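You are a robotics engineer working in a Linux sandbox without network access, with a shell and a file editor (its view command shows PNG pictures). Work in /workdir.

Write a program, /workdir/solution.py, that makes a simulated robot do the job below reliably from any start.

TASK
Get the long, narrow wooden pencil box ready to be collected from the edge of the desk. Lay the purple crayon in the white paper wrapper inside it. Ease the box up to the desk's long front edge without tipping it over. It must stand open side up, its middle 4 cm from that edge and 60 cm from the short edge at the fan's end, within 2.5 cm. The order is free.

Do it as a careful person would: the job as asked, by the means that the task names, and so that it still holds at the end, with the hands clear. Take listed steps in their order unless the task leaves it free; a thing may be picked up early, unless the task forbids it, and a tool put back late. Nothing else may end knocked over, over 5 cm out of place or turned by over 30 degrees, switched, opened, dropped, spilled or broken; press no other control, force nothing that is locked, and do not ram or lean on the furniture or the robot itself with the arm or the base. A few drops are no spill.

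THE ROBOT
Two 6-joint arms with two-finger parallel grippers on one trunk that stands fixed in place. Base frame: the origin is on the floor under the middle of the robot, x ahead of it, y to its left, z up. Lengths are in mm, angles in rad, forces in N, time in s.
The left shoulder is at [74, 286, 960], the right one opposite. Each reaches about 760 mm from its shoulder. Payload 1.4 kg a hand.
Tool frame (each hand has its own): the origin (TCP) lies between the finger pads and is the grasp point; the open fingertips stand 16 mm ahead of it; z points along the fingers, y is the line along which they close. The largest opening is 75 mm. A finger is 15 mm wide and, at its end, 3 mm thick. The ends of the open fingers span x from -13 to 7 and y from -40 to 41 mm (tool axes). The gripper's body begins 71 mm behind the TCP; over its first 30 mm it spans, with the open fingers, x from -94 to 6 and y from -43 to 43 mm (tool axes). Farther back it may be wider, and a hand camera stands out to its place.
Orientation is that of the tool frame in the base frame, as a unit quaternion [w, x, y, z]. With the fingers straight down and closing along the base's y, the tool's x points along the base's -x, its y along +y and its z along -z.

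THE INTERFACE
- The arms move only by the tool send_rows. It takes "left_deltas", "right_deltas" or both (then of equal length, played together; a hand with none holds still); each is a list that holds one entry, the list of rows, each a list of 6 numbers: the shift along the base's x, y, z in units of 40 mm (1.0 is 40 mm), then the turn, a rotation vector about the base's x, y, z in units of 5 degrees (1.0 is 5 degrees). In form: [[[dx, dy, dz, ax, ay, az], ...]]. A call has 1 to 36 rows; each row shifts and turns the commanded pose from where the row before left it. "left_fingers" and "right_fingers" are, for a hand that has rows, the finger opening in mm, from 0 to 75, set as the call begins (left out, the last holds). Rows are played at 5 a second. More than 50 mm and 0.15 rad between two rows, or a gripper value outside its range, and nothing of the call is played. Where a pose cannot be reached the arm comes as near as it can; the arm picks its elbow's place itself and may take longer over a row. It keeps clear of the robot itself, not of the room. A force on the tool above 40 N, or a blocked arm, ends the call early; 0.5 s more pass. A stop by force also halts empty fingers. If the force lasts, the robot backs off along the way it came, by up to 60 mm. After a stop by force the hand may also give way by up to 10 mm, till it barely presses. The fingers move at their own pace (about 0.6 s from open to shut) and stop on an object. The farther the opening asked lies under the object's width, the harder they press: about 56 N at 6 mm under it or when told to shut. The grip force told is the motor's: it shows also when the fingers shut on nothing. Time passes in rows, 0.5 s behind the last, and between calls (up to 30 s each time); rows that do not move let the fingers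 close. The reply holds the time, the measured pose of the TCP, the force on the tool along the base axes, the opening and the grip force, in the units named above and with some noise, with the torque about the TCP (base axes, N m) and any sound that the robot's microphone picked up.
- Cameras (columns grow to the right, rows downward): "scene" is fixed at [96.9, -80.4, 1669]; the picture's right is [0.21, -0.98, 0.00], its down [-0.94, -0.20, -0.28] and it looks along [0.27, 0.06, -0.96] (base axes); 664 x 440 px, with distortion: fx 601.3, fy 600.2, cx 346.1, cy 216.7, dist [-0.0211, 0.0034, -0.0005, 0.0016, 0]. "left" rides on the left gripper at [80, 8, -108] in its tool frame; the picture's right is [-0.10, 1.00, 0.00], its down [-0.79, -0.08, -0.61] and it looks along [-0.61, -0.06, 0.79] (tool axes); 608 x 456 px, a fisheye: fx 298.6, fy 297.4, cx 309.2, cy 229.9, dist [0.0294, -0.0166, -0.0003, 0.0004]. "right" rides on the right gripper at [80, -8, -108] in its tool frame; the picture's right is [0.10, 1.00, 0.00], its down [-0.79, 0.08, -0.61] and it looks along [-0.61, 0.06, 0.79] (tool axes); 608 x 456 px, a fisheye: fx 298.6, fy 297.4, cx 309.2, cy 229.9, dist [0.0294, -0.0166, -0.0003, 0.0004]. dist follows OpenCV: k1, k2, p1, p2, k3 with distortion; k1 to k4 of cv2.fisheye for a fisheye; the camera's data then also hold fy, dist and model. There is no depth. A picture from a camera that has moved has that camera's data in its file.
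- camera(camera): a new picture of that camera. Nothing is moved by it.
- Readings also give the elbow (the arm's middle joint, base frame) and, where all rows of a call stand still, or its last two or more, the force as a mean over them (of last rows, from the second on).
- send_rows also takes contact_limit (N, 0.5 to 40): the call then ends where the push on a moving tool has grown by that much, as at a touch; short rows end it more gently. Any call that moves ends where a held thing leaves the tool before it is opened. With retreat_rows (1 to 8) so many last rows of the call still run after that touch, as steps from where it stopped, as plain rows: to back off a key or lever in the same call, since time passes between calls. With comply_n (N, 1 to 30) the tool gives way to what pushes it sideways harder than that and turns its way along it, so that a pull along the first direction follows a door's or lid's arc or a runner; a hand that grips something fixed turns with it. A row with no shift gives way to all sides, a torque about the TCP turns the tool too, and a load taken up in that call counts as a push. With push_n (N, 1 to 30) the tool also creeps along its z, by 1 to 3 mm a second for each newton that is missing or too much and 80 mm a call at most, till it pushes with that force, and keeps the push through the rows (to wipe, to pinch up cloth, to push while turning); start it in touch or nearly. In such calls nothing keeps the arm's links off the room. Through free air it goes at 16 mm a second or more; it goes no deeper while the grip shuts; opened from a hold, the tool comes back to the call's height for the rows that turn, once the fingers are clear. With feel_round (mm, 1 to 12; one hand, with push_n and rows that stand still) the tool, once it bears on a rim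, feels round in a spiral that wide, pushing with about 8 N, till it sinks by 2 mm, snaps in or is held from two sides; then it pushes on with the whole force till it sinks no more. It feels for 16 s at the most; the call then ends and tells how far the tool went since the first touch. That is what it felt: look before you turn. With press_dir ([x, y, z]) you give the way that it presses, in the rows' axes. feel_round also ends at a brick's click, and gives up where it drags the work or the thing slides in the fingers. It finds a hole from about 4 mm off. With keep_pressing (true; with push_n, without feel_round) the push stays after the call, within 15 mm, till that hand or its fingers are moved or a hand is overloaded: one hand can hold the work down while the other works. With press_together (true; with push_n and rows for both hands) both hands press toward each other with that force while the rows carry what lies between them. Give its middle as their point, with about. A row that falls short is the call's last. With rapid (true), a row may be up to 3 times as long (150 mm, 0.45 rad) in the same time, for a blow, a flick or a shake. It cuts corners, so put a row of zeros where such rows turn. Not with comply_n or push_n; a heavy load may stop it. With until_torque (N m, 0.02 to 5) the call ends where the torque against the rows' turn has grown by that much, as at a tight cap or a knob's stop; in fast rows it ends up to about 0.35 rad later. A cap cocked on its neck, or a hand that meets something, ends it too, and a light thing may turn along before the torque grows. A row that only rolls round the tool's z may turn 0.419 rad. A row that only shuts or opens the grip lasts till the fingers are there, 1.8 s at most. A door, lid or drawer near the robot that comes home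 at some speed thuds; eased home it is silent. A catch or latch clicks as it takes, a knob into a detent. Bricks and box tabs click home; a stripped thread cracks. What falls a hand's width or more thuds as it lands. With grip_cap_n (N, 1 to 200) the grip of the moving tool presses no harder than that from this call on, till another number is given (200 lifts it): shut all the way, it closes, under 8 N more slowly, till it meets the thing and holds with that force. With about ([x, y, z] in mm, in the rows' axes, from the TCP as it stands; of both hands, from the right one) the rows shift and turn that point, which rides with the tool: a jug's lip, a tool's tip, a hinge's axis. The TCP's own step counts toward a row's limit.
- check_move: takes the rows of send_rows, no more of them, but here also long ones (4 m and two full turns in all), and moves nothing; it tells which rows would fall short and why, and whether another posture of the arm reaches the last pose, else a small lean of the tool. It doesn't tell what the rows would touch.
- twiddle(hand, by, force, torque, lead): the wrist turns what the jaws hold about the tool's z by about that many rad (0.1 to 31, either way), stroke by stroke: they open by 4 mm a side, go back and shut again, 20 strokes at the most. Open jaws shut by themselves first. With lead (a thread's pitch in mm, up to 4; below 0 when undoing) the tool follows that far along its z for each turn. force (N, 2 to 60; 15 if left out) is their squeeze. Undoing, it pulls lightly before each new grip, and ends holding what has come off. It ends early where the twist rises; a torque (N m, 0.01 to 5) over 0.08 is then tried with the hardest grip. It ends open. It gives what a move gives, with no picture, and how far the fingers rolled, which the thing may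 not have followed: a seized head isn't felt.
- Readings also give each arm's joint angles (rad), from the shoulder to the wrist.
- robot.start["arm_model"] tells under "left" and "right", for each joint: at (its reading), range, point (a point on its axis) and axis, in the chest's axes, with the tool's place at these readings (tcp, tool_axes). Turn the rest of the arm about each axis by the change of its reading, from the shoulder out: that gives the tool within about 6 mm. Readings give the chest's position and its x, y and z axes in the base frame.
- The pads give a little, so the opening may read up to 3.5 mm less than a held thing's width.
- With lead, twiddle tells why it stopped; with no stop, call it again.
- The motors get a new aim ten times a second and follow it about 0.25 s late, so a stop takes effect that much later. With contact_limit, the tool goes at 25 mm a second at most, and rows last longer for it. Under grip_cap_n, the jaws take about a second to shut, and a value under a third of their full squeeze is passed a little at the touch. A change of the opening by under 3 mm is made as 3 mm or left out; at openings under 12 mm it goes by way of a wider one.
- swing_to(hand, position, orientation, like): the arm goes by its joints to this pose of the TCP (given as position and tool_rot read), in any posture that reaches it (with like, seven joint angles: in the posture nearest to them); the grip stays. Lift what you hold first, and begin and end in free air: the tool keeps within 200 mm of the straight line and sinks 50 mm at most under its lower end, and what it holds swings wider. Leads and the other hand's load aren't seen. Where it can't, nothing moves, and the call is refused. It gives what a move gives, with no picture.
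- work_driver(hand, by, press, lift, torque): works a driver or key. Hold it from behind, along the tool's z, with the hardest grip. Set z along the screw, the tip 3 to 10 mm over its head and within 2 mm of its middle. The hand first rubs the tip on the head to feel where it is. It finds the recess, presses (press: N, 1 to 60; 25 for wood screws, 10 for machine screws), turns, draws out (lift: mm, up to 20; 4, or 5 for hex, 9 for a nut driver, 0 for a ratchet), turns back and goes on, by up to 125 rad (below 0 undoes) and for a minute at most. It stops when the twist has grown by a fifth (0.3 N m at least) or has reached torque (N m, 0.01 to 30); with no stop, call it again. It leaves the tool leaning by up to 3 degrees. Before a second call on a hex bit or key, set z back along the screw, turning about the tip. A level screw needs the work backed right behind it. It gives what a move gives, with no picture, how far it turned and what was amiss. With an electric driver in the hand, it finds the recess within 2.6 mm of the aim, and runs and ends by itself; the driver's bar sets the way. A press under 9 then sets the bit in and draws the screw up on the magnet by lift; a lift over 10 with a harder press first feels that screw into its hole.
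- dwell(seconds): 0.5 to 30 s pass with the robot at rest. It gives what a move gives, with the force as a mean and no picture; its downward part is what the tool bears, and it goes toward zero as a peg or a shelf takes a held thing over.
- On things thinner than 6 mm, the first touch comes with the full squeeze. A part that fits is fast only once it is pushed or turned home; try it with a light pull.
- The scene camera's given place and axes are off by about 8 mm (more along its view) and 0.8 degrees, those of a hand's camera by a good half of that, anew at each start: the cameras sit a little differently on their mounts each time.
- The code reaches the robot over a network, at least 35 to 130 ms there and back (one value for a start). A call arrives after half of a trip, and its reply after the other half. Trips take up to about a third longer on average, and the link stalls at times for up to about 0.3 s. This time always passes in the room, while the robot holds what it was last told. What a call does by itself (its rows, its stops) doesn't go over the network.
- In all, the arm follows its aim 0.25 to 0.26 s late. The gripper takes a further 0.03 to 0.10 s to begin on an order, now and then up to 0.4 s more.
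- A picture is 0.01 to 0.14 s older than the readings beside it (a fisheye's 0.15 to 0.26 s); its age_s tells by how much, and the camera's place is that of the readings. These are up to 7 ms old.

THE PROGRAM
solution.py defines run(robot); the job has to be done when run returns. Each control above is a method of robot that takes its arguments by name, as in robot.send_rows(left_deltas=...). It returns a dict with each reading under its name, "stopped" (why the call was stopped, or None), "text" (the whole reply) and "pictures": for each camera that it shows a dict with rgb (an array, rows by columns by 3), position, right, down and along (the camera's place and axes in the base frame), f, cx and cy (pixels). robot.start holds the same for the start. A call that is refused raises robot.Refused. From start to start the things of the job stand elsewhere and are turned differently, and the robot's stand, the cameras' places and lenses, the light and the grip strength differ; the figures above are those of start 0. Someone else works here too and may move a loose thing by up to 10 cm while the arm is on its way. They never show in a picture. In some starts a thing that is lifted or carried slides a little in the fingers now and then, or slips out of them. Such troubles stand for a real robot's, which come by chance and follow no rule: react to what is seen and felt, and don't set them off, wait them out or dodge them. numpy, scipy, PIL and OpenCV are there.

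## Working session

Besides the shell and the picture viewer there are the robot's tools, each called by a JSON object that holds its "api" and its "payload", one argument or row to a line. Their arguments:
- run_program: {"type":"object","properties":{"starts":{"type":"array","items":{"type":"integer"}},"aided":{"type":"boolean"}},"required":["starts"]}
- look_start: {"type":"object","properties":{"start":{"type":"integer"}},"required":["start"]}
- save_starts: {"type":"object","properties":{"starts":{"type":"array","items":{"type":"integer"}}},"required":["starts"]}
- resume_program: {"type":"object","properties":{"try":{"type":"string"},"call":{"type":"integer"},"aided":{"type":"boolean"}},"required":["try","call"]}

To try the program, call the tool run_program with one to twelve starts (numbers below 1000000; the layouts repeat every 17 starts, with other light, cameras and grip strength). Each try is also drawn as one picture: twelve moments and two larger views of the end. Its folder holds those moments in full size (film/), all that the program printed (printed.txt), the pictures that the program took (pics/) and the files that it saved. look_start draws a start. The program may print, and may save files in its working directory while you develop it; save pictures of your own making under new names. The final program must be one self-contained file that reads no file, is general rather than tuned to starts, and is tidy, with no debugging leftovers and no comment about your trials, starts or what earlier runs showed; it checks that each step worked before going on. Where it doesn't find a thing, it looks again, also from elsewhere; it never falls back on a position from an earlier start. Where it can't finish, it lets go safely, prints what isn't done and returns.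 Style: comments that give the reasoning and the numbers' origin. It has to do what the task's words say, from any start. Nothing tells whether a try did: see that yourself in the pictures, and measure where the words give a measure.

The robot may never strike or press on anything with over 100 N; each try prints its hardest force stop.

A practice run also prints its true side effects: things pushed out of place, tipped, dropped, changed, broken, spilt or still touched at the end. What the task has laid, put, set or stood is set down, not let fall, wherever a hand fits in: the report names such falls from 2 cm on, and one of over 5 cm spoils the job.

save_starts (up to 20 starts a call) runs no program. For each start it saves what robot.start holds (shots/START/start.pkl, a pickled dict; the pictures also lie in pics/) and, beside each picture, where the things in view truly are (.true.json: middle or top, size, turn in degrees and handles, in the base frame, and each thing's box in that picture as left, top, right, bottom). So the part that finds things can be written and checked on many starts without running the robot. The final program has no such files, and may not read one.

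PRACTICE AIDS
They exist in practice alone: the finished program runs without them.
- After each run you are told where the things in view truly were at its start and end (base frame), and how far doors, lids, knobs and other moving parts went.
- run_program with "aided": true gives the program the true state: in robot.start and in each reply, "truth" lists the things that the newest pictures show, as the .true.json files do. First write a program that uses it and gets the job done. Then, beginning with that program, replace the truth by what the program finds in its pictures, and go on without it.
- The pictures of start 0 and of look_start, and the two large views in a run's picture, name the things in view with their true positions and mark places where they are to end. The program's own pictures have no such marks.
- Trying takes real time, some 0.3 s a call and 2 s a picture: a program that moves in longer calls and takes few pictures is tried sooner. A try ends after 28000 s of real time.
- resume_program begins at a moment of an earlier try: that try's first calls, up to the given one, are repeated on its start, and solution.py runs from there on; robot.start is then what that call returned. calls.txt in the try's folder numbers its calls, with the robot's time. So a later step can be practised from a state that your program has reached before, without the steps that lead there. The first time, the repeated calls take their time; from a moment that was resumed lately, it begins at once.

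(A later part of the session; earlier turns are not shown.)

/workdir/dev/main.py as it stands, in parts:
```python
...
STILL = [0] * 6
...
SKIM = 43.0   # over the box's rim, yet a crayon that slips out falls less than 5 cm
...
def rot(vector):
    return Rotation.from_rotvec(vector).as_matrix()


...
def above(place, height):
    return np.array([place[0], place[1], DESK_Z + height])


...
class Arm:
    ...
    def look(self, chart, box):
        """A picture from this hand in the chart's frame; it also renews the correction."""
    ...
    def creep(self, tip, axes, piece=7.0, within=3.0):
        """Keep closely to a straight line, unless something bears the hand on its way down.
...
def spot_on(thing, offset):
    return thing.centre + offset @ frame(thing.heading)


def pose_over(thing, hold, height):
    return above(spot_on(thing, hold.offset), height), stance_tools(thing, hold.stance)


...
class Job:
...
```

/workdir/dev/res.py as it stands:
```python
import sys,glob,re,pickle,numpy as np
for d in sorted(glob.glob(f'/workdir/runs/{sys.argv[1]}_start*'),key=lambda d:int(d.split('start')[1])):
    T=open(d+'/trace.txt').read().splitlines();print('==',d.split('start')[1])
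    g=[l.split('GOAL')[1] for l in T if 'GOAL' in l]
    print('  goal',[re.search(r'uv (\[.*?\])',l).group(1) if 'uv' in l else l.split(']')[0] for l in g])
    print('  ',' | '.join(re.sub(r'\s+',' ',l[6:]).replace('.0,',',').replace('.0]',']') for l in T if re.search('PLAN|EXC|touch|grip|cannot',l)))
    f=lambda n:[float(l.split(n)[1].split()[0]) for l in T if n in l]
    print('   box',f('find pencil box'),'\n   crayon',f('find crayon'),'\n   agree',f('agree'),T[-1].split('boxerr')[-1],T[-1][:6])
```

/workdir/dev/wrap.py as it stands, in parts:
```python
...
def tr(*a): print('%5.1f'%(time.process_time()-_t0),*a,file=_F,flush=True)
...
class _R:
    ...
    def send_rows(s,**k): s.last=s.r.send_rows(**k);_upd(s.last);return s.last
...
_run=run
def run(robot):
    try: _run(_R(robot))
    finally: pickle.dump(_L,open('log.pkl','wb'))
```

{"api": "run_program", "payload": {
  "starts": [300,301,302,303,304,305,306,307,308,309,310,312],
  "aided": true
}}

```text
start 300: the program ran to its end; ended at 231 s after 137 calls; force stops 0; side effects: none; picture: runs/023_start300/film.png
truly, at the start (base frame, mm): crayon middle [313.0, 71.0, 764.0], turned -103.0 degrees; pencil box top [460.0, 20.0, 764.0], turned 135.0 degrees; pencil box middle [460.0, 20.0, 775.0], turned 135.0 degrees; walnut desk top [424.0, 382.0, 760.0], turned 45.0 degrees; felt board eraser middle [470.0, 244.0, 776.0], turned 53.0 degrees; notepad middle [389.0, 332.0, 764.0], turned -43.0 degrees; winding key middle [515.0, 303.0, 796.0], turned to -0.0 degrees (shut 0.0, open 1440.0); reading record card middle [286.0, 435.0, 760.0], turned -45.0 degrees; music box lid middle [565.0, 353.0, 850.0], turned to -0.0 degrees (shut 0.0, open 100.0)
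truly, at the end (base frame, mm): crayon middle [379.0, -115.0, 768.0], turned -45.0 degrees; pencil box top [405.0, -112.0, 764.0], turned 135.0 degrees; pencil box middle [405.0, -112.0, 775.0], turned 135.0 degrees; walnut desk top [424.0, 382.0, 760.0], turned 45.0 degrees; rubber stamp middle [311.0, 566.0, 799.0], turned -33.0 degrees; reading record card middle [286.0, 435.0, 760.0], turned -45.0 degrees; coloured pencil middle [188.0, 563.0, 763.0], turned -135.0 degrees; coloured pencil middle [174.0, 612.0, 763.0], turned -127.0 degrees; dial middle [283.0, 693.0, 808.0], turned to 0.0 degrees (shut 0.0, open 355.0); ink pad middle [427.0, 540.0, 767.0], turned 45.0 degrees; notepad middle [389.0, 332.0, 764.0], turned -43.0 degrees; coloured pencil middle [135.0, 630.0, 763.0], turned -138.0 degrees; coin middle [453.0, 438.0, 761.0], turned 45.0 degrees; coin middle [499.0, 449.0, 761.0], turned 75.0 degrees; ink pad lid middle [481.0, 594.0, 772.0], turned to 180.0 degrees (shut 0.0, open 180.0); music box lid middle [565.0, 353.0, 850.0], turned to -0.0 degrees (shut 0.0, open 100.0)
truly, parts that move: winding key turns from 0 (shut) to 1440 (open) degrees: -0 at the start, -0 to -0 on the way, -0 at the end; music box lid turns from 0 (shut) to 100 (open) degrees: -0 at the start, -0 to -0 on the way, -0 at the end; dial turns from 0 (shut) to 355 (open) degrees: 0 at the start, 0 to 0 on the way, 0 at the end; ink pad lid turns from 0 (shut) to 180 (open) degrees: 180 at the start, 180 to 180 on the way, 180 at the end
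Setback: a thing is no longer where it was
Done: the crayon lies in the box, and the box stands at its place by the edge.

start 301: the program ran to its end; ended at 151 s after 92 calls; force stops 0; side effects: none; picture: runs/023_start301/film.png
truly, at the start (base frame, mm): crayon middle [277.0, 319.0, 764.0], turned 172.0 degrees; pencil box top [355.0, 31.0, 764.0], turned 135.0 degrees; pencil box middle [355.0, 31.0, 775.0], turned 135.0 degrees; walnut desk top [354.0, 452.0, 760.0], turned 45.0 degrees; felt board eraser middle [400.0, 315.0, 776.0], turned 53.0 degrees; winding key middle [444.0, 373.0, 796.0], turned to -0.0 degrees (shut 0.0, open 1440.0); notepad middle [318.0, 403.0, 764.0], turned -43.0 degrees; music box lid middle [495.0, 424.0, 850.0], turned to -0.0 degrees (shut 0.0, open 100.0); music box middle [495.0, 424.0, 797.0], turned 45.0 degrees; coin middle [382.0, 509.0, 761.0], turned 45.0 degrees; reading record card middle [216.0, 506.0, 760.0], turned -45.0 degrees; coin middle [428.0, 520.0, 761.0], turned 75.0 degrees; tumbler middle [658.0, 346.0, 806.0], turned -45.0 degrees; coin middle [460.0, 559.0, 761.0], turned 105.0 degrees
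truly, at the end (base frame, mm): crayon middle [316.0, -16.0, 768.0], turned 134.0 degrees; pencil box top [338.0, -38.0, 764.0], turned 134.0 degrees; pencil box middle [338.0, -38.0, 775.0], turned 134.0 degrees; walnut desk top [354.0, 452.0, 760.0], turned 45.0 degrees; reading record card middle [216.0, 506.0, 760.0], turned -45.0 degrees; rubber stamp middle [241.0, 636.0, 799.0], turned -33.0 degrees; notepad middle [318.0, 403.0, 764.0], turned -43.0 degrees; coin middle [382.0, 509.0, 761.0], turned 45.0 degrees; ink pad middle [357.0, 611.0, 767.0], turned 45.0 degrees; music box lid middle [495.0, 424.0, 850.0], turned to -0.0 degrees (shut 0.0, open 100.0); coin middle [428.0, 520.0, 761.0], turned 75.0 degrees; winding key middle [444.0, 373.0, 796.0], turned to -0.0 degrees (shut 0.0, open 1440.0); felt board eraser middle [400.0, 315.0, 776.0], turned 53.0 degrees; coin middle [460.0, 559.0, 761.0], turned 105.0 degrees; ink pad lid middle [410.0, 664.0, 772.0], turned to 180.0 degrees (shut 0.0, open 180.0); music box middle [495.0, 424.0, 797.0], turned 45.0 degrees
truly, parts that move: winding key turns from 0 (shut) to 1440 (open) degrees: -0 at the start, -0 to -0 on the way, -0 at the end; music box lid turns from 0 (shut) to 100 (open) degrees: -0 at the start, -0 to -0 on the way, -0 at the end; ink pad lid turns from 0 (shut) to 180 (open) degrees: 180 at the start, 180 to 180 on the way, 180 at the end
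Done: the crayon lies in the box, and the box stands at its place by the edge.

start 302: the program ran to its end; ended at 144 s after 85 calls; force stops 0; side effects: none; picture: runs/023_start302/film.png
truly, at the start (base frame, mm): crayon middle [484.0, 78.0, 764.0], turned -50.0 degrees; pencil box top [429.0, -79.0, 764.0], turned 135.0 degrees; pencil box middle [429.0, -79.0, 775.0], turned 135.0 degrees; walnut desk top [389.0, 346.0, 760.0], turned 45.0 degrees; rubber stamp middle [276.0, 530.0, 799.0], turned -33.0 degrees; reading record card middle [251.0, 399.0, 760.0], turned -45.0 degrees; ink pad middle [392.0, 505.0, 767.0], turned 45.0 degrees; coin middle [417.0, 403.0, 761.0], turned 45.0 degrees; notepad middle [354.0, 297.0, 764.0], turned -43.0 degrees; coloured pencil middle [153.0, 527.0, 763.0], turned -135.0 degrees; dial middle [248.0, 658.0, 808.0], turned to 0.0 degrees (shut 0.0, open 355.0); coin middle [463.0, 414.0, 761.0], turned 75.0 degrees; ink pad lid middle [445.0, 558.0, 772.0], turned to 180.0 degrees (shut 0.0, open 180.0); coloured pencil middle [139.0, 577.0, 763.0], turned -127.0 degrees; reading timer middle [248.0, 658.0, 777.0], turned -45.0 degrees; music box lid middle [530.0, 318.0, 850.0], turned to -0.0 degrees (shut 0.0, open 100.0)
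truly, at the end (base frame, mm): crayon middle [343.0, -143.0, 768.0], turned -47.0 degrees; pencil box top [374.0, -147.0, 764.0], turned 134.0 degrees; pencil box middle [374.0, -147.0, 775.0], turned 134.0 degrees; walnut desk top [389.0, 346.0, 760.0], turned 45.0 degrees; rubber stamp middle [276.0, 530.0, 799.0], turned -33.0 degrees; reading record card middle [251.0, 399.0, 760.0], turned -45.0 degrees; ink pad middle [392.0, 505.0, 767.0], turned 45.0 degrees; coin middle [417.0, 403.0, 761.0], turned 45.0 degrees; ink pad lid middle [445.0, 558.0, 772.0], turned to 180.0 degrees (shut 0.0, open 180.0); notepad middle [354.0, 297.0, 764.0], turned -43.0 degrees; coin middle [463.0, 414.0, 761.0], turned 75.0 degrees; coin middle [495.0, 452.0, 761.0], turned 105.0 degrees; music box lid middle [530.0, 318.0, 850.0], turned to -0.0 degrees (shut 0.0, open 100.0); coloured pencil middle [481.0, 694.0, 828.0], turned 134.0 degrees; money box lid middle [569.0, 555.0, 843.0], turned to -0.0 degrees (shut 0.0, open 110.0); coloured pencil middle [487.0, 701.0, 828.0], turned 135.0 degrees
truly, parts that move: dial turns from 0 (shut) to 355 (open) degrees: 0 at the start, 0 to 0 on the way, 0 at the end; ink pad lid turns from 0 (shut) to 180 (open) degrees: 180 at the start, 180 to 180 on the way, 180 at the end; music box lid turns from 0 (shut) to 100 (open) degrees: -0 at the start, -0 to -0 on the way, -0 at the end; winding key turns from 0 (shut) to 1440 (open) degrees: -0 at the start, -0 to -0 on the way, -0 at the end; money box lid turns from 0 (shut) to 110 (open) degrees: -0 at the start, -0 to -0 on the way, -0 at the end
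Done: the crayon lies in the box, and the box stands at its place by the edge.

start 303: the program ran to its end; ended at 151 s after 86 calls; force stops 0; side effects: none; picture: runs/023_start303/film.png
truly, at the start (base frame, mm): crayon middle [361.0, 136.0, 764.0], turned 137.0 degrees; pencil box top [389.0, -40.0, 764.0], turned 135.0 degrees; pencil box middle [389.0, -40.0, 775.0], turned 135.0 degrees; walnut desk top [354.0, 382.0, 760.0], turned 45.0 degrees; felt board eraser middle [400.0, 244.0, 776.0], turned 53.0 degrees; winding key middle [444.0, 303.0, 796.0], turned to -0.0 degrees (shut 0.0, open 1440.0); notepad middle [318.0, 332.0, 764.0], turned -43.0 degrees; music box lid middle [495.0, 353.0, 850.0], turned to -0.0 degrees (shut 0.0, open 100.0); music box middle [495.0, 353.0, 797.0], turned 45.0 degrees; reading record card middle [216.0, 435.0, 760.0], turned -45.0 degrees; coin middle [382.0, 438.0, 761.0], turned 45.0 degrees; coin middle [428.0, 449.0, 761.0], turned 75.0 degrees; tumbler middle [658.0, 276.0, 806.0], turned -45.0 degrees; coin middle [460.0, 488.0, 761.0], turned 105.0 degrees; ink pad middle [356.0, 540.0, 767.0], turned 45.0 degrees
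truly, at the end (base frame, mm): crayon middle [306.0, -105.0, 768.0], turned 134.0 degrees; pencil box top [339.0, -114.0, 764.0], turned 134.0 degrees; pencil box middle [339.0, -114.0, 775.0], turned 134.0 degrees; walnut desk top [354.0, 382.0, 760.0], turned 45.0 degrees; rubber stamp middle [241.0, 566.0, 799.0], turned -33.0 degrees; reading record card middle [216.0, 435.0, 760.0], turned -45.0 degrees; ink pad middle [356.0, 540.0, 767.0], turned 45.0 degrees; coin middle [382.0, 438.0, 761.0], turned 45.0 degrees; notepad middle [318.0, 332.0, 764.0], turned -43.0 degrees; coin middle [428.0, 449.0, 761.0], turned 75.0 degrees; ink pad lid middle [410.0, 594.0, 772.0], turned to 180.0 degrees (shut 0.0, open 180.0); music box lid middle [495.0, 353.0, 850.0], turned to -0.0 degrees (shut 0.0, open 100.0); coin middle [460.0, 488.0, 761.0], turned 105.0 degrees; winding key middle [444.0, 303.0, 796.0], turned to -0.0 degrees (shut 0.0, open 1440.0); music box middle [495.0, 353.0, 797.0], turned 45.0 degrees; money box lid middle [534.0, 590.0, 843.0], turned to -0.0 degrees (shut 0.0, open 110.0)
truly, parts that move: winding key turns from 0 (shut) to 1440 (open) degrees: -0 at the start, -0 to -0 on the way, -0 at the end; music box lid turns from 0 (shut) to 100 (open) degrees: -0 at the start, -0 to -0 on the way, -0 at the end; ink pad lid turns from 0 (shut) to 180 (open) degrees: 180 at the start, 180 to 180 on the way, 180 at the end; money box lid turns from 0 (shut) to 110 (open) degrees: -0 at the start, -0 to -0 on the way, -0 at the end; dial turns from 0 (shut) to 355 (open) degrees: 0 at the start, 0 to 0 on the way, 0 at the end
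Done: the crayon lies in the box, and the box stands at its place by the edge.

start 304: the program ran to its end; ended at 145 s after 89 calls; force stops 0; side effects: none; picture: runs/023_start304/film.png
truly, at the start (base frame, mm): crayon middle [488.0, 100.0, 764.0], turned -50.0 degrees; pencil box top [411.0, -72.0, 764.0], turned 135.0 degrees; pencil box middle [411.0, -72.0, 775.0], turned 135.0 degrees; walnut desk top [389.0, 346.0, 760.0], turned 45.0 degrees; rubber stamp middle [276.0, 530.0, 799.0], turned -33.0 degrees; reading record card middle [251.0, 399.0, 760.0], turned -45.0 degrees; ink pad middle [392.0, 505.0, 767.0], turned 45.0 degrees; coin middle [417.0, 403.0, 761.0], turned 45.0 degrees; coloured pencil middle [153.0, 527.0, 763.0], turned -135.0 degrees; notepad middle [354.0, 297.0, 764.0], turned -43.0 degrees; dial middle [248.0, 658.0, 808.0], turned to 0.0 degrees (shut 0.0, open 355.0); coin middle [463.0, 414.0, 761.0], turned 75.0 degrees; coloured pencil middle [139.0, 577.0, 763.0], turned -127.0 degrees; ink pad lid middle [445.0, 558.0, 772.0], turned to 180.0 degrees (shut 0.0, open 180.0); reading timer middle [248.0, 658.0, 777.0], turned -45.0 degrees; coin middle [495.0, 452.0, 761.0], turned 105.0 degrees
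truly, at the end (base frame, mm): crayon middle [340.0, -140.0, 768.0], turned -46.0 degrees; pencil box top [373.0, -149.0, 764.0], turned 134.0 degrees; pencil box middle [373.0, -149.0, 775.0], turned 134.0 degrees; walnut desk top [389.0, 346.0, 760.0], turned 45.0 degrees; rubber stamp middle [276.0, 530.0, 799.0], turned -33.0 degrees; reading record card middle [251.0, 399.0, 760.0], turned -45.0 degrees; coloured pencil middle [153.0, 527.0, 763.0], turned -135.0 degrees; dial middle [248.0, 658.0, 808.0], turned to 0.0 degrees (shut 0.0, open 355.0); coloured pencil middle [139.0, 577.0, 763.0], turned -127.0 degrees; ink pad middle [392.0, 505.0, 767.0], turned 45.0 degrees; reading timer middle [248.0, 658.0, 777.0], turned -45.0 degrees; coin middle [417.0, 403.0, 761.0], turned 45.0 degrees; ink pad lid middle [445.0, 558.0, 772.0], turned to 180.0 degrees (shut 0.0, open 180.0); notepad middle [354.0, 297.0, 764.0], turned -43.0 degrees; coin middle [463.0, 414.0, 761.0], turned 75.0 degrees; sponge middle [347.0, 728.0, 776.0]
truly, parts that move: dial turns from 0 (shut) to 355 (open) degrees: 0 at the start, 0 to 0 on the way, 0 at the end; ink pad lid turns from 0 (shut) to 180 (open) degrees: 180 at the start, 180 to 180 on the way, 180 at the end; winding key turns from 0 (shut) to 1440 (open) degrees: -0 at the start, -0 to -0 on the way, -0 at the end; music box lid turns from 0 (shut) to 100 (open) degrees: -0 at the start, -0 to -0 on the way, -0 at the end
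Done: the crayon lies in the box, and the box stands at its place by the edge.

start 305: the program ran to its end; ended at 194 s after 110 calls; force stops 0; side effects: none; picture: runs/023_start305/film.png
truly, at the start (base frame, mm): crayon middle [303.0, 39.0, 764.0], turned -74.0 degrees; pencil box top [431.0, 56.0, 764.0], turned 135.0 degrees; pencil box middle [431.0, 56.0, 775.0], turned 135.0 degrees; walnut desk top [354.0, 382.0, 760.0], turned 45.0 degrees; felt board eraser middle [400.0, 244.0, 776.0], turned 53.0 degrees; notepad middle [318.0, 332.0, 764.0], turned -43.0 degrees; winding key middle [444.0, 303.0, 796.0], turned to -0.0 degrees (shut 0.0, open 1440.0); music box lid middle [495.0, 353.0, 850.0], turned to -0.0 degrees (shut 0.0, open 100.0); music box middle [495.0, 353.0, 797.0], turned 45.0 degrees; reading record card middle [216.0, 435.0, 760.0], turned -45.0 degrees
truly, at the end (base frame, mm): crayon middle [347.0, -104.0, 768.0], turned -46.0 degrees; pencil box top [342.0, -115.0, 764.0], turned 135.0 degrees; pencil box middle [342.0, -115.0, 775.0], turned 135.0 degrees; walnut desk top [354.0, 382.0, 760.0], turned 45.0 degrees; reading record card middle [216.0, 435.0, 760.0], turned -45.0 degrees; ink pad middle [356.0, 540.0, 767.0], turned 45.0 degrees; coin middle [382.0, 438.0, 761.0], turned 45.0 degrees; notepad middle [318.0, 332.0, 764.0], turned -43.0 degrees; ink pad lid middle [410.0, 594.0, 772.0], turned to 180.0 degrees (shut 0.0, open 180.0); coin middle [428.0, 449.0, 761.0], turned 75.0 degrees; music box lid middle [495.0, 353.0, 850.0], turned to -0.0 degrees (shut 0.0, open 100.0); winding key middle [444.0, 303.0, 796.0], turned to -0.0 degrees (shut 0.0, open 1440.0); money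 box lid middle [534.0, 590.0, 843.0], turned to -0.0 degrees (shut 0.0, open 110.0); music box middle [495.0, 353.0, 797.0], turned 45.0 degrees; felt board eraser middle [400.0, 244.0, 776.0], turned 53.0 degrees; money box middle [538.0, 594.0, 800.0], turned 45.0 degrees
truly, parts that move: winding key turns from 0 (shut) to 1440 (open) degrees: -0 at the start, -0 to -0 on the way, -0 at the end; music box lid turns from 0 (shut) to 100 (open) degrees: -0 at the start, -0 to -0 on the way, -0 at the end; ink pad lid turns from 0 (shut) to 180 (open) degrees: 180 at the start, 180 to 180 on the way, 180 at the end; dial turns from 0 (shut) to 355 (open) degrees: 0 at the start, 0 to 0 on the way, 0 at the end; money box lid turns from 0 (shut) to 110 (open) degrees: -0 at the start, -0 to -0 on the way, -0 at the end
Setback: a thing is no longer where it was
Done: the crayon lies in the box, and the box stands at its place by the edge.

start 306: the program ran to its end; ended at 182 s after 105 calls; force stops 0; side effects: none; picture: runs/023_start306/film.png
truly, at the start (base frame, mm): crayon middle [310.0, 42.0, 764.0], turned -161.0 degrees; pencil box top [449.0, -74.0, 764.0], turned 135.0 degrees; pencil box middle [449.0, -74.0, 775.0], turned 135.0 degrees; walnut desk top [389.0, 346.0, 760.0], turned 45.0 degrees; felt board eraser middle [435.0, 209.0, 776.0], turned 53.0 degrees; notepad middle [354.0, 297.0, 764.0], turned -43.0 degrees; winding key middle [480.0, 267.0, 796.0], turned to -0.0 degrees (shut 0.0, open 1440.0); music box lid middle [530.0, 318.0, 850.0], turned to -0.0 degrees (shut 0.0, open 100.0); reading record card middle [251.0, 399.0, 760.0], turned -45.0 degrees; music box middle [530.0, 318.0, 797.0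], turned 45.0 degrees; coin middle [417.0, 403.0, 761.0], turned 45.0 degrees
truly, at the end (base frame, mm): crayon middle [338.0, -142.0, 768.0], turned 134.0 degrees; pencil box top [372.0, -149.0, 764.0], turned 134.0 degrees; pencil box middle [372.0, -149.0, 775.0], turned 134.0 degrees; walnut desk top [389.0, 346.0, 760.0], turned 45.0 degrees; rubber stamp middle [276.0, 530.0, 799.0], turned -33.0 degrees; reading record card middle [251.0, 399.0, 760.0], turned -45.0 degrees; coloured pencil middle [153.0, 527.0, 763.0], turned -135.0 degrees; dial middle [248.0, 658.0, 808.0], turned to 0.0 degrees (shut 0.0, open 355.0); ink pad middle [392.0, 505.0, 767.0], turned 45.0 degrees; coloured pencil middle [139.0, 577.0, 763.0], turned -127.0 degrees; coin middle [417.0, 403.0, 761.0], turned 45.0 degrees; reading timer middle [248.0, 658.0, 777.0], turned -45.0 degrees; notepad middle [354.0, 297.0, 764.0], turned -43.0 degrees; ink pad lid middle [445.0, 558.0, 772.0], turned to 180.0 degrees (shut 0.0, open 180.0); coin middle [463.0, 414.0, 761.0], turned 75.0 degrees; coin middle [495.0, 452.0, 761.0], turned 105.0 degrees
truly, parts that move: winding key turns from 0 (shut) to 1440 (open) degrees: -0 at the start, -0 to -0 on the way, -0 at the end; music box lid turns from 0 (shut) to 100 (open) degrees: -0 at the start, -0 to -0 on the way, -0 at the end; dial turns from 0 (shut) to 355 (open) degrees: 0 at the start, 0 to 0 on the way, 0 at the end; ink pad lid turns from 0 (shut) to 180 (open) degrees: 180 at the start, 180 to 180 on the way, 180 at the end
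Setback: a thing is no longer where it was
Done: the crayon lies in the box, and the box stands at its place by the edge.

start 307: the program ran to its end; ended at 209 s after 119 calls; force stops 0; side effects: none; picture: runs/023_start307/film.png
truly, at the start (base frame, mm): crayon middle [354.0, 2.0, 764.0], turned 154.0 degrees; pencil box top [367.0, 97.0, 764.0], turned 135.0 degrees; pencil box middle [367.0, 97.0, 775.0], turned 135.0 degrees; walnut desk top [354.0, 382.0, 760.0], turned 45.0 degrees; felt board eraser middle [400.0, 244.0, 776.0], turned 53.0 degrees; winding key middle [444.0, 303.0, 796.0], turned to -0.0 degrees (shut 0.0, open 1440.0); notepad middle [318.0, 332.0, 764.0], turned -43.0 degrees; music box lid middle [495.0, 353.0, 850.0], turned to -0.0 degrees (shut 0.0, open 100.0); music box middle [495.0, 353.0, 797.0], turned 45.0 degrees; coin middle [382.0, 438.0, 761.0], turned 45.0 degrees; reading record card middle [216.0, 435.0, 760.0], turned -45.0 degrees; coin middle [428.0, 449.0, 761.0], turned 75.0 degrees; coin middle [460.0, 488.0, 761.0], turned 105.0 degrees; tumbler middle [658.0, 276.0, 806.0], turned -45.0 degrees; ink pad middle [356.0, 540.0, 767.0], turned 45.0 degrees; rubber stamp middle [241.0, 566.0, 799.0], turned -33.0 degrees
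truly, at the end (base frame, mm): crayon middle [336.0, -94.0, 768.0], turned 133.0 degrees; pencil box top [333.0, -100.0, 764.0], turned 134.0 degrees; pencil box middle [333.0, -100.0, 775.0], turned 134.0 degrees; walnut desk top [354.0, 382.0, 760.0], turned 45.0 degrees; rubber stamp middle [241.0, 566.0, 799.0], turned -33.0 degrees; reading record card middle [216.0, 435.0, 760.0], turned -45.0 degrees; ink pad middle [356.0, 540.0, 767.0], turned 45.0 degrees; coin middle [382.0, 438.0, 761.0], turned 45.0 degrees; notepad middle [318.0, 332.0, 764.0], turned -43.0 degrees; coloured pencil middle [117.0, 563.0, 763.0], turned -135.0 degrees; coin middle [428.0, 449.0, 761.0], turned 75.0 degrees; ink pad lid middle [410.0, 594.0, 772.0], turned to 180.0 degrees (shut 0.0, open 180.0); music box lid middle [495.0, 353.0, 850.0], turned to -0.0 degrees (shut 0.0, open 100.0); coin middle [460.0, 488.0, 761.0], turned 105.0 degrees; coloured pencil middle [103.0, 612.0, 763.0], turned -127.0 degrees; winding key middle [444.0, 303.0, 796.0], turned to -0.0 degrees (shut 0.0, open 1440.0)
truly, parts that move: winding key turns from 0 (shut) to 1440 (open) degrees: -0 at the start, -0 to -0 on the way, -0 at the end; music box lid turns from 0 (shut) to 100 (open) degrees: -0 at the start, -0 to -0 on the way, -0 at the end; dial turns from 0 (shut) to 355 (open) degrees: 0 at the start, 0 to 0 on the way, 0 at the end; ink pad lid turns from 0 (shut) to 180 (open) degrees: 180 at the start, 180 to 180 on the way, 180 at the end
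Done: the crayon lies in the box, and the box stands at its place by the edge.

start 308: the program ran to its end; ended at 159 s after 93 calls; force stops 0; side effects: none; picture: runs/023_start308/film.png
truly, at the start (base frame, mm): crayon middle [551.0, 123.0, 764.0], turned 116.0 degrees; pencil box top [519.0, -52.0, 764.0], turned 90.0 degrees; pencil box middle [519.0, -52.0, 775.0], turned 90.0 degrees; walnut desk top [820.0, 220.0, 760.0], turned 0.0 degrees
truly, at the end (base frame, mm): crayon middle [443.0, -88.0, 768.0], turned 89.0 degrees; pencil box top [462.0, -121.0, 764.0], turned 89.0 degrees; pencil box middle [462.0, -121.0, 775.0], turned 89.0 degrees; walnut desk top [820.0, 220.0, 760.0], turned 0.0 degrees; chalk slate middle [580.0, -550.0, 765.0], turned 0.0 degrees
truly, parts that move: winding key turns from 0 (shut) to 1440 (open) degrees: -0 at the start, -0 to -0 on the way, -0 at the end; music box lid turns from 0 (shut) to 100 (open) degrees: -0 at the start, -0 to -0 on the way, -0 at the end
Done: the crayon lies in the box, and the box stands at its place by the edge.

start 309: the program ran to its end; ended at 159 s after 94 calls; force stops 0; side effects: none; picture: runs/023_start309/film.png
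truly, at the start (base frame, mm): crayon middle [281.0, 124.0, 764.0], turned 1.0 degrees; pencil box top [498.0, 21.0, 764.0], turned 135.0 degrees; pencil box middle [498.0, 21.0, 775.0], turned 135.0 degrees; walnut desk top [424.0, 382.0, 760.0], turned 45.0 degrees; felt board eraser middle [470.0, 244.0, 776.0], turned 53.0 degrees; notepad middle [389.0, 332.0, 764.0], turned -43.0 degrees; winding key middle [515.0, 303.0, 796.0], turned to -0.0 degrees (shut 0.0, open 1440.0); music box lid middle [565.0, 353.0, 850.0], turned to -0.0 degrees (shut 0.0, open 100.0); reading record card middle [286.0, 435.0, 760.0], turned -45.0 degrees; music box middle [566.0, 354.0, 797.0], turned 45.0 degrees; coin middle [453.0, 438.0, 761.0], turned 45.0 degrees; coin middle [499.0, 449.0, 761.0], turned 75.0 degrees
truly, at the end (base frame, mm): crayon middle [376.0, -101.0, 768.0], turned -47.0 degrees; pencil box top [409.0, -104.0, 764.0], turned 133.0 degrees; pencil box middle [409.0, -104.0, 775.0], turned 133.0 degrees; walnut desk top [424.0, 382.0, 760.0], turned 45.0 degrees; rubber stamp middle [311.0, 566.0, 799.0], turned -33.0 degrees; reading record card middle [286.0, 435.0, 760.0], turned -45.0 degrees; coloured pencil middle [188.0, 563.0, 763.0], turned -135.0 degrees; coloured pencil middle [174.0, 612.0, 763.0], turned -127.0 degrees; dial middle [283.0, 693.0, 808.0], turned to 0.0 degrees (shut 0.0, open 355.0); ink pad middle [427.0, 540.0, 767.0], turned 45.0 degrees; coloured pencil middle [135.0, 630.0, 763.0], turned -138.0 degrees; notepad middle [389.0, 332.0, 764.0], turned -43.0 degrees; reading timer middle [283.0, 693.0, 777.0], turned -45.0 degrees; coin middle [453.0, 438.0, 761.0], turned 45.0 degrees; ink pad lid middle [481.0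, 594.0, 772.0], turned to 180.0 degrees (shut 0.0, open 180.0); coin middle [499.0, 449.0, 761.0], turned 75.0 degrees
truly, parts that move: winding key turns from 0 (shut) to 1440 (open) degrees: -0 at the start, -0 to -0 on the way, -0 at the end; music box lid turns from 0 (shut) to 100 (open) degrees: -0 at the start, -0 to -0 on the way, -0 at the end; dial turns from 0 (shut) to 355 (open) degrees: 0 at the start, 0 to 0 on the way, 0 at the end; ink pad lid turns from 0 (shut) to 180 (open) degrees: 180 at the start, 180 to 180 on the way, 180 at the end; top desk drawer slides from 0 (shut) to 360 (open) mm: 0 at the start, 0 to 0 on the way, 0 at the end
Done: the crayon lies in the box, and the box stands at its place by the edge.

start 310: the program ran to its end; ended at 150 s after 95 calls; force stops 0; side effects: none; picture: runs/023_start310/film.png
truly, at the start (base frame, mm): crayon middle [279.0, 259.0, 764.0], turned 4.0 degrees; pencil box top [372.0, 93.0, 764.0], turned 135.0 degrees; pencil box middle [372.0, 93.0, 775.0], turned 135.0 degrees; walnut desk top [389.0, 417.0, 760.0], turned 45.0 degrees; notepad middle [354.0, 368.0, 764.0], turned -43.0 degrees; felt board eraser middle [435.0, 279.0, 776.0], turned 53.0 degrees; winding key middle [480.0, 338.0, 796.0], turned to -0.0 degrees (shut 0.0, open 1440.0); music box lid middle [530.0, 388.0, 850.0], turned to -0.0 degrees (shut 0.0, open 100.0); reading record card middle [251.0, 470.0, 760.0], turned -45.0 degrees; coin middle [417.0, 474.0, 761.0], turned 45.0 degrees; music box middle [530.0, 389.0, 797.0], turned 45.0 degrees; coin middle [463.0, 484.0, 761.0], turned 75.0 degrees; ink pad middle [392.0, 576.0, 767.0], turned 45.0 degrees; coin middle [495.0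, 523.0, 761.0], turned 105.0 degrees; rubber stamp middle [276.0, 601.0, 799.0], turned -33.0 degrees; ink pad lid middle [445.0, 629.0, 772.0], turned to 180.0 degrees (shut 0.0, open 180.0)
truly, at the end (base frame, mm): crayon middle [357.0, -83.0, 768.0], turned -46.0 degrees; pencil box top [382.0, -80.0, 764.0], turned 134.0 degrees; pencil box middle [382.0, -80.0, 775.0], turned 134.0 degrees; walnut desk top [389.0, 417.0, 760.0], turned 45.0 degrees; reading record card middle [251.0, 470.0, 760.0], turned -45.0 degrees; rubber stamp middle [276.0, 601.0, 799.0], turned -33.0 degrees; notepad middle [354.0, 368.0, 764.0], turned -43.0 degrees; coloured pencil middle [153.0, 598.0, 763.0], turned -135.0 degrees; coin middle [417.0, 474.0, 761.0], turned 45.0 degrees; ink pad middle [392.0, 576.0, 767.0], turned 45.0 degrees; coin middle [463.0, 484.0, 761.0], turned 75.0 degrees; music box lid middle [530.0, 388.0, 850.0], turned to -0.0 degrees (shut 0.0, open 100.0); winding key middle [480.0, 338.0, 796.0], turned to -0.0 degrees (shut 0.0, open 1440.0); ink pad lid middle [445.0, 629.0, 772.0], turned to 180.0 degrees (shut 0.0, open 180.0); felt board eraser middle [435.0, 279.0, 776.0], turned 53.0 degrees; music box middle [530.0, 389.0, 797.0], turned 45.0 degrees
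truly, parts that move: winding key turns from 0 (shut) to 1440 (open) degrees: -0 at the start, -0 to -0 on the way, -0 at the end; music box lid turns from 0 (shut) to 100 (open) degrees: -0 at the start, -0 to -0 on the way, -0 at the end; ink pad lid turns from 0 (shut) to 180 (open) degrees: 180 at the start, 180 to 180 on the way, 180 at the end; dial turns from 0 (shut) to 355 (open) degrees: 0 at the start, 0 to 0 on the way, 0 at the end
Done: the crayon lies in the box, and the box stands at its place by the edge.

start 312: the program ran to its end; ended at 159 s after 100 calls; force stops 0; side effects: none; picture: runs/023_start312/film.png
truly, at the start (base frame, mm): crayon middle [318.0, 194.0, 764.0], turned 76.0 degrees; pencil box top [398.0, -53.0, 764.0], turned 135.0 degrees; pencil box middle [398.0, -53.0, 775.0], turned 135.0 degrees; walnut desk top [389.0, 346.0, 760.0], turned 45.0 degrees; felt board eraser middle [435.0, 209.0, 776.0], turned 53.0 degrees; notepad middle [354.0, 297.0, 764.0], turned -43.0 degrees; winding key middle [480.0, 267.0, 796.0], turned to -0.0 degrees (shut 0.0, open 1440.0); music box lid middle [530.0, 318.0, 850.0], turned to -0.0 degrees (shut 0.0, open 100.0); reading record card middle [251.0, 399.0, 760.0], turned -45.0 degrees; music box middle [530.0, 318.0, 797.0], turned 45.0 degrees; coin middle [417.0, 403.0, 761.0], turned 45.0 degrees
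truly, at the end (base frame, mm): crayon middle [344.0, -142.0, 768.0], turned -46.0 degrees; pencil box top [372.0, -146.0, 764.0], turned 134.0 degrees; pencil box middle [372.0, -146.0, 775.0], turned 134.0 degrees; walnut desk top [389.0, 346.0, 760.0], turned 45.0 degrees; rubber stamp middle [276.0, 530.0, 799.0], turned -33.0 degrees; reading record card middle [251.0, 399.0, 760.0], turned -45.0 degrees; coloured pencil middle [153.0, 527.0, 763.0], turned -135.0 degrees; ink pad middle [392.0, 505.0, 767.0], turned 45.0 degrees; coloured pencil middle [139.0, 577.0, 763.0], turned -127.0 degrees; reading timer middle [248.0, 658.0, 777.0], turned -45.0 degrees; coin middle [417.0, 403.0, 761.0], turned 45.0 degrees; coloured pencil middle [100.0, 595.0, 763.0], turned -138.0 degrees; ink pad lid middle [445.0, 558.0, 772.0], turned to 180.0 degrees (shut 0.0, open 180.0); notepad middle [354.0, 297.0, 764.0], turned -43.0 degrees; coin middle [463.0, 414.0, 761.0], turned 75.0 degrees; coin middle [495.0, 452.0, 761.0], turned 105.0 degrees
truly, parts that move: winding key turns from 0 (shut) to 1440 (open) degrees: -0 at the start, -0 to -0 on the way, -0 at the end; music box lid turns from 0 (shut) to 100 (open) degrees: -0 at the start, -0 to -0 on the way, -0 at the end; dial turns from 0 (shut) to 355 (open) degrees: 0 at the start, 0 to 0 on the way, 0 at the end; ink pad lid turns from 0 (shut) to 180 (open) degrees: 180 at the start, 180 to 180 on the way, 180 at the end
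Done: the crayon lies in the box, and the box stands at its place by the edge.
```

```bash
cd /workdir/dev && python res.py 023 | cut -c1-420; grep -v "^ *[0-9.]* *[lr] t[0-9]" ../runs/023_start307/trace.txt | cut -c1-170 | head -50
```

```text
== 300
  goal ['[1.6, 4.1]', '[1.9, 2.6]', '[1.8, 2.6]', '[1.1, 4.7]']
   PLAN crayon left ([0, 10, 0], [0, 0]) [180, 10, 0] [24 0] | EXC Setback('a thing is no longer where it was') | PLAN crayon left ([0, 10, 0], [0, 0]) [180, 10, 0] [24 0] |  touch h 2.0 F[-0.1, 1.3, 4.2] |  grip o 6.8 h 2.0 |  touch h 5.7 F[-1.4, -0.5, 5.6] | PLAN slide left [180, 20, 0] [0 0] |  grip o 59.6 h 8.4 |  touch h 10.3 F[3.8, -2.8, 5.8] | PLAN slide right [180, 10, 0] [0 0] |  grip o 59.8 h 7.9 |  touch h
   box [0.9, 0.91, 0.91, 0.91, 0.51, 0.9, 0.68, 0.68, 0.9, 0.65, 0.64, 0.91] 
   crayon [0.94, 0.94, 0.98, 0.27, 0.94, 0.97, 0.99, 0.89, 0.89, 0.82] 
   agree [0.33, 0.34, 0.38, 0.28, 0.58, 0.41, 0.58, 0.53, 0.36, 0.43, 0.5, 0.38, 0.58, 0.45]  [-3.9, 1.0]  53.6 
== 301
  goal ['[2.0, 7.8]', '[1.7, 5.7]', '[2.3, 7.7]', '[1.4, 6.3]']
   PLAN crayon left ([180, 10, 0], [0, 0]) [180, 10, 0] [24 0] |  touch h 5.1 F[-1.5, 0.6, 6.7] |  grip o 6.7 h 5.2 |  touch h 7.1 F[-1.9, 1.1, 5.3] | PLAN slide left [180, 10, 0] [0 0] |  grip o 59.8 h 9.9 |  touch h 10.4 F[-4.3, 5, 4.7]
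   box [0.87, 0.88, 0.88, 0.49, 0.49, 0.87, 0.66, 0.66, 0.86] 
   crayon [0.95, 0.95, 0.99, 0.99, 0.97, 0.96] 
   agree [0.25, 0.44, 0.4, 0.42, 0.39, 0.36, 0.28, 0.38, 0.38, 0.52, 0.41]  [-0.3, -1.0]  39.2 
== 302
  goal ['[0.6, 0.7]', '[0.9, 3.5]', '[1.0, -2.4]', '[0.7, -2.5]']
   PLAN crayon left ([0, 10, 0], [0, 0]) [180, 10, 0] [24 0] |  touch h 2.0 F[0.4, -1, 3.5] |  grip o 6.9 h 1.7 |  touch h 7.1 F[-1.2, 0.8, 4] | PLAN slide right [180, 10, 0] [0 0] |  grip o 59.8 h 6.8 |  touch h 5.6 F[2.6, 2.1, 4.2]
   box [0.88, 0.92, 0.91, 0.53, 0.91, 0.69, 0.69, 0.91] 
   crayon [0.9, 0.9, 0.96, 0.95, 0.91, 0.68] 
   agree [0.22, 0.3, 0.39, 0.27, 0.5, 0.48, 0.43, 0.43, 0.53, 0.49]  [-0.1, 2.3]  38.9 
== 303
  goal ['[0.0, -2.7]', '[0.4, -3.8]', '[0.5, 1.8]', '[0.3, -5.4]']
   PLAN crayon left ([180, 10, 0], [0, 0]) [180, 10, 0] [24 0] |  touch h 3.1 F[0.3, -0.3, 6] |  grip o 6.6 h 2.8 |  touch h 6.5 F[-1.1, 2.4, 4.5] | PLAN slide right [180, 10, 0] [0 0] |  grip o 59.8 h 9.5 |  touch h 7.6 F[1.3, 1.9, 5.1]
   box [0.9, 0.94, 0.94, 0.53, 0.93, 0.71, 0.72, 0.94] 
   crayon [0.99, 0.98, 0.98, 0.98, 0.97, 0.93] 
   agree [0.24, 0.34, 0.33, 0.31, 0.51, 0.44, 0.34, 0.4, 0.5, 0.45]  [-1.8, 2.9]  40.8 
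== 304
  goal ['[-0.4, -6.1]', '[0.1, -2.9]', '[0.0, -1.4]', '[-0.6, -2.8]']
   PLAN crayon left ([0, 10, 0], [0, 0]) [180, 10, 0] [24 0] |  touch h 5.1 F[0.4, -0.5, 4.9] |  grip o 7.0 h 4.7 |  touch h 8.2 F[1.6, -0.4, 4.6] | PLAN slide right [180, 10, 0] [0 0] |  grip o 59.8 h 7.4 |  touch h 6.3 F[3.2, 3.2, 4.5]
   box [0.92, 0.93, 0.92, 0.56, 0.93, 0.68, 0.68, 0.93] 
   crayon [0.92, 0.92, 0.98, 0.97, 0.97, 0.96] 
   agree [0.26, 0.36, 0.38, 0.29, 0.37, 0.3, 0.3, 0.42, 0.47, 0.38]  [-2.8, 4.6]  37.6 
== 305
  goal ['[0.8, -2.0]', '[0.6, -0.4]', '[1.1, -0.9]', '[0.0, -10.9]', '[0.6, 1.6]']
   PLAN crayon left ([0, 10, 0], [0, 0]) [180, 10, 0] [24 0] | EXC Setback('a thing is no longer where it was') | PLAN crayon left ([0, 10, -10], [-14, 0]) [180, 10, 0] [24 0] |  touch h 5.8 F[0.1, -0.1, 4.5] |  grip o 6.8 h 3.7 |  touch h 8.0 F[-2.9, 1.1, 6.4] | PLAN slide left [180, 10, 0] [0 0] |  grip o 59.7 h 8.7 |  touch h 10.5 F[5.7, -3.7, 6.4]
   box [0.94, 0.94, 0.95, 0.95, 0.49, 0.94, 0.63, 0.67, 0.68, 0.88] 
   crayon [0.96, 0.96, 0.96, 0.01, 0.95, 0.97, 0.97, 0.96, 0.93] 
   agree [0.4, 0.44, 0.43, 0.39, 0.34, 0.48, 0.37, 0.54, 0.65, 0.38, 0.54, 0.58, 0.48, 0.47]  [-0.2, -5.1]  49.7 
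== 306
  goal ['[1.4, -0.0]', '[1.3, 1.0]', '[1.4, 1.0]', '[0.8, 3.1]']
   PLAN crayon right ([180, 10, 0], [0, 0]) [180, 10, 0] [24 0] | EXC Setback('a thing is no longer where it was') | PLAN crayon right ([180, 0, 0], [-26, 0]) [180, 0, 0] [0 0] |  touch h 3.7 F[2.1, 2, 4.3] |  grip o 6.9 h 3.6 |  touch h 6.8 F[-0.1, 0.2, 3.7] | PLAN slide right [180, 10, 0] [0 0] |  grip o 59.7 h 8.7 |  touch h 7.4 F[2.5, 2.4, 3.2]
   box [0.87, 0.87, 0.87, 0.87, 0.47, 0.87, 0.7, 0.83, 0.9] 
   crayon [0.92, 0.92, 0.91, 0.12, 0.94, 0.94, 0.94, 0.9, 0.81] 
   agree [0.31, 0.31, 0.37, 0.23, 0.51, 0.41, 0.54, 0.45, 0.49, 0.58, 0.57, 0.53]  [-3.8, -1.1]  50.1 
== 307
  goal ['[2.5, 14.7]', '[3.0, 12.5]', '[3.1, 16.5]', '[2.4, 1.9]', '[2.4, 13.0]']
   PLAN crayon left ([180, 10, 0], [26, 0]) [180, 10, 0] [24 0] |  touch h 0.9 F[-3.4, 3.2, 4.4] |  grip o 6.8 h 1.1 |  touch h 4.8 F[-0.6, -0.1, 4.9] | PLAN slide left [180, 10, 0] [0 0] |  grip o 59.8 h 9.2 |  touch h 11.0 F[-1.8, 3.6, 5.3] | PLAN slide left [180, 10, 0] [0 0] |  grip o 59.6 h 8.3 |  touch h 8.1 F[0.1, 2.1, 3.9]
   box [0.93, 0.94, 0.94, 0.52, 0.93, 0.69, 0.69, 0.8, 0.64, 0.63, 0.79] 
   crayon [0.97, 0.97, 0.98, 0.97, 0.94, 0.69, 0.8] 
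   agree [0.41, 0.43, 0.42, 0.32, 0.33, 0.49, 0.39, 0.3, 0.35, 0.47, 0.39, 0.48, 0.43]  [4.9, -0.8]  51.9 
== 308
  goal ['[1.8, -1.7]', '[2.1, -2.2]', '[2.2, -0.1]', '[2.1, -1.9]']
   PLAN crayon left ([180, 20, 0], [0, 0]) [180, 20, 10] [24 0] |  touch h 2.1 F[-2.9, 1.7, 4.2] |  grip o 6.6 h 2.1 |  touch h 8.1 F[-0.6, 1.2, 4.2] | PLAN slide right [0, 20, 0] [0 0] |  grip o 59.7 h 7.3 |  touch h 4.4 F[-1.3, -0.7, 4.9]
   box [0.93, 0.92, 0.92, 0.49, 0.92, 0.66, 0.59, 0.67, 0.88] 
   crayon [0.96, 0.96, 0.98, 0.97, 0.91, 0.79] 
   agree [0.29, 0.52, 0.52, 0.45, 0.57, 0.46, 0.4, 0.46, 0.43, 0.41, 0.41]  [-0.3, 1.7]  44.3 
== 309
  goal ['[0.6, 6.9]', '[-0.4, 5.2]', '[0.7, 10.8]', '[-0.1, 3.2]']
   PLAN crayon left ([0, 10, 0], [0, 0]) [180, 10, 0] [24 0] |  touch h 3.0 F[-0.6, -0.1, 4.4] |  grip o 6.8 h 2.8 |  touch h 7.0 F[-0.3, -0.5, 3.1] | PLAN slide left [180, 20, 0] [0 0] |  grip o 59.8 h 9.5 |  touch h 11.3 F[-1.4, 4.3, 4.3]
   box [0.96, 0.96, 0.96, 0.55, 0.96, 0.71, 0.71, 0.96] 
   crayon [0.93, 0.92, 0.89, 0.92, 0.94, 0.8] 
   agree [0.42, 0.39, 0.44, 0.32, 0.44, 0.46, 0.45, 0.53, 0.55, 0.55]  [5.5, 1.0]  37.8 
== 310
  goal ['[2.0, -0.3]', '[1.5, -3.7]', '[1.7, -5.8]', '[1.0, -3.8]']
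   PLAN crayon left ([0, 10, 0], [14, 0]) [180, 10, 0] [0 0] |  touch h 2.8 F[-0.2, -0.4, 5.2] |  grip o 6.8 h 2.6 |  touch h 6.0 F[-0.4, 0.8, 4.4] | PLAN slide left [180, 10, 0] [0 0] |  grip o 59.7 h 7.9 |  touch h 9.8 F[-1.5, 3.8, 5.1]
   box [0.94, 0.94, 0.94, 0.47, 0.95, 0.83, 0.7, 0.88] 
   crayon [0.88, 0.87, 0.95, 0.95, 0.96, 0.96] 
   agree [0.27, 0.33, 0.35, 0.33, 0.62, 0.51, 0.53, 0.57, 0.55, 0.53]  [3.0, -4.2]  36.3 
== 312
  goal ['[-0.4, 3.6]', '[-0.2, 1.6]', '[0.1, 3.2]', '[-0.5, 7.4]']
   PLAN crayon left ([0, 10, 0], [0, 0]) [180, 10, 0] [24 0] |  touch h 3.5 F[-0.4, -0.1, 5.6] |  grip o 6.7 h 3.5 |  touch h 7.4 F[-0.4, -0.6, 3.8] | PLAN slide right [180, 10, 0] [0 0] |  grip o 59.8 h 9.2 |  touch h 7.7 F[2.5, 2.5, 4.9]
   box [0.92, 0.92, 0.92, 0.54, 0.93, 0.66, 0.66, 0.9] 
   crayon [0.98, 0.98, 0.96, 0.94, 0.91, 0.94] 
   agree [0.34, 0.42, 0.45, 0.32, 0.45, 0.46, 0.38, 0.48, 0.53, 0.43]  [0.4, 0.9]  40.0 
  0.0   pic 0 scene
  0.6    find pencil box 0.93 [379.8, 119.8] 135.2 vs truth [12.8, 22.8] 0.2
  1.3    find pencil box 0.94 [383.4, 118.8] 135.2 vs truth [16.4, 21.8] 0.2
  4.1    find crayon 0.97 [369.1, 24.7] 154.0 vs truth [15.1, 22.7] -0.0
  4.1 STOCK lift -13.35177865612653 ['the crayon is not in the box', 'the box is not at its place by the edge'] boxerr None
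  4.1   pic 1 right
  4.3    mount [1.7, -5.3, -3.7] 0.81
  7.8    reg doubt 1.0 agree 0.41 [16.9, 21.3, -6.6] [1.0, -0.0, -0.8]
  7.8   look shift [18.0, 22.2, -5.2] turn [1.0, -0.0, -0.8] h 216.9
  8.1   GOAL [347.6, -79.0] 44.4 43.0 err uv [2.5, 14.7] cam [-472.5, -458.5]
  8.1   pic 2 right
  8.3    mount [1.4, -5.6, -3.9] 0.85
 11.6    reg doubt 0.4 agree 0.43 [-2.6, 1.9, -2.8] [0.3, -0.4, 0.1]
 11.6   look shift [16.1, 24.7, -7.2] turn [1.2, -0.4, -0.7] h 220.9
 11.8   GOAL [349.5, -80.2] 44.3 44.4 err uv [3.0, 12.5] cam [-451.3, -538.5]
 11.9   pic 3 right
 12.1    mount [1.4, -5.6, -4.0] 0.81
 15.4    reg doubt 0.4 agree 0.42 [-1.6, 0.1, -0.6] [-0.0, 0.1, -0.3]
 15.4   look shift [14.7, 24.5, -8.0] turn [1.2, -0.4, -0.9] h 216.9
 15.6   GOAL [346.7, -77.3] 44.3 44.4 err uv [3.1, 16.5] cam [-454.0, -496.5]
 15.7   pic 4 right
 15.9    mount [8.4, -10.6, -16.7] 0.58
 19.4    reg doubt 1.0 agree 0.32 [15.0, 28.2, -5.2] [0.7, -0.2, -0.9]
 19.4   look shift [16.5, 28.6, -4.0] turn [0.7, -0.2, -0.9] h 228.7
 19.7   GOAL [356.6, -88.1] 44.3 44.4 err uv [2.4, 1.9] cam [-539.1, -586.1]
 19.7   pic 5 right
 19.9    mount [1.1, -5.3, -3.3] 0.79
 23.3    reg doubt 0.4 agree 0.33 [2.2, -3.6, -1.6] [0.2, 0.3, 0.1]
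 23.3   look shift [18.1, 25.6, -5.6] turn [0.9, 0.1, -0.8] h 216.5
 23.5   GOAL [348.7, -80.3] 44.3 44.4 err uv [2.4, 13.0] cam [-534.7, -529.8]
 23.5   pic 6 scene
 24.0    find pencil box 0.94 [366.6, 93.7] 135.2 vs truth [-0.4, -3.3] 0.2
 26.7    find crayon 0.97 [353.2, -0.0] 155.0 vs truth [-0.8, -2.0] 1.0
 26.7 STOCK lift -13.35177865612653 ['the crayon is not in the box', 'the box is not at its place by the edge'] boxerr [162.9, 117.5]
 27.7 PLAN crayon left ([180.0, 10.0, 0.0], [26.0, 0.0]) [180.0, 10.0, 0.0] [24  0]
 27.8   pic 7 left
 28.0    mount [-2.8, -0.6, 9.5] 0.81
 29.1    reg doubt 1.0 agree 0.49 [5.8, 6.6, 1.5] [2.3, 1.7, -1.6]
 29.1   look shift [1.5, 8.5, -2.8] turn [2.3, 1.7, -1.6] h 94.9
 29.3    find crayon 0.98 [355.3, -1.5] 156.0 vs truth [1.3, -3.5] 2.0
 29.3   pic 8 left
 30.3    reg doubt 0.4 agree 0.39 [0.9, 0.7, 0.1] [0.2, -0.0, 0.1]
 30.3   look shift [2.5, 9.7, -2.8] turn [2.5, 1.7, -1.5] h 43.5
 30.5    find crayon 0.97 [356.2, -1.9] 156.0 vs truth [2.2, -3.9] 2.0
 30.5   touch h 0.9 F[-3.4, 3.2, 4.4]
 30.5   grip o 6.8 h 1.1
 30.6   pic 9 left
 31.6    reg doubt 1.0 agree 0.30 [6.4, 3.0, 1.5] [2.0, 1.7, -1.5]
 31.6   look shift [1.6, 4.7, -3.0] turn [2.0, 1.7, -1.5] h 43.0
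 31.6   pic 10 left
```

```bash
cd /workdir/dev && cat > force.py <<'E'
_lu=Job.line_up;_done=[]
_SC={0:(0,37,0),1:(88,0,0),2:(112,0,0),3:(0,0,50),4:(0,-37,0),5:(-88,0,0),6:(-112,0,0),7:(30,35,20)}
def _line_up(self,arm,find,thing,hold,within):
    if arm.holding and not _done:
        _done.append(1);st=int(os.getcwd().split('start')[-1]) if 'start' in os.getcwd() else int(open('/workdir/dev/n.txt').read())
        a,b,t=_SC[st%8];tip,ax=pose_over(thing,hold,SKIM)
        tip=above(spot_on(thing,np.array([a,b])),SKIM);ax=rot([0,0,np.radians(t)])@ax
        arm.creep(tip,ax,30,3);arm.look(self.chart,self.box);arm.creep(tip,ax,30,2)
        tr('FORCED DROP',a,b,t)
        arm.robot.send_rows(**{arm.side+'_deltas':[[STILL]*5],arm.side+'_fingers':30})
        arm.robot.send_rows(**{arm.side+'_deltas':[[STILL]*5],arm.side+'_fingers':0})
    return _lu(self,arm,find,thing,hold,within)
Job.line_up=_line_up
E
sed -i 's/^def run(robot):/def run(robot):\n    tr("cwd",os.getcwd())/' wrap.py; head -3 ../runs/023_start300/trace.txt; ls ../runs/023_start300
```

```text
  0.0       l t4 n15 aim [250.0, 480.0, 225.0] [-0.0, -0.0, 0.0] err [-2.6, 0.0, 0.7] [0.1, 0.1, -0.2] F[-2.8, -2.8, -2.0] o75.0 
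  0.0       r t7 n15 aim [250.0, -480.0, 225.0] [-0.0, -0.0, 0.0] err [0.2, -0.6, 0.1] [-0.6, 0.1, -0.3] F[-2.2, 2.3, -1.9] o75.0 
  0.0   pic 0 scene
calls.txt
film
film.png
log.pkl
pics
printed.txt
solution.py
trace.txt
```

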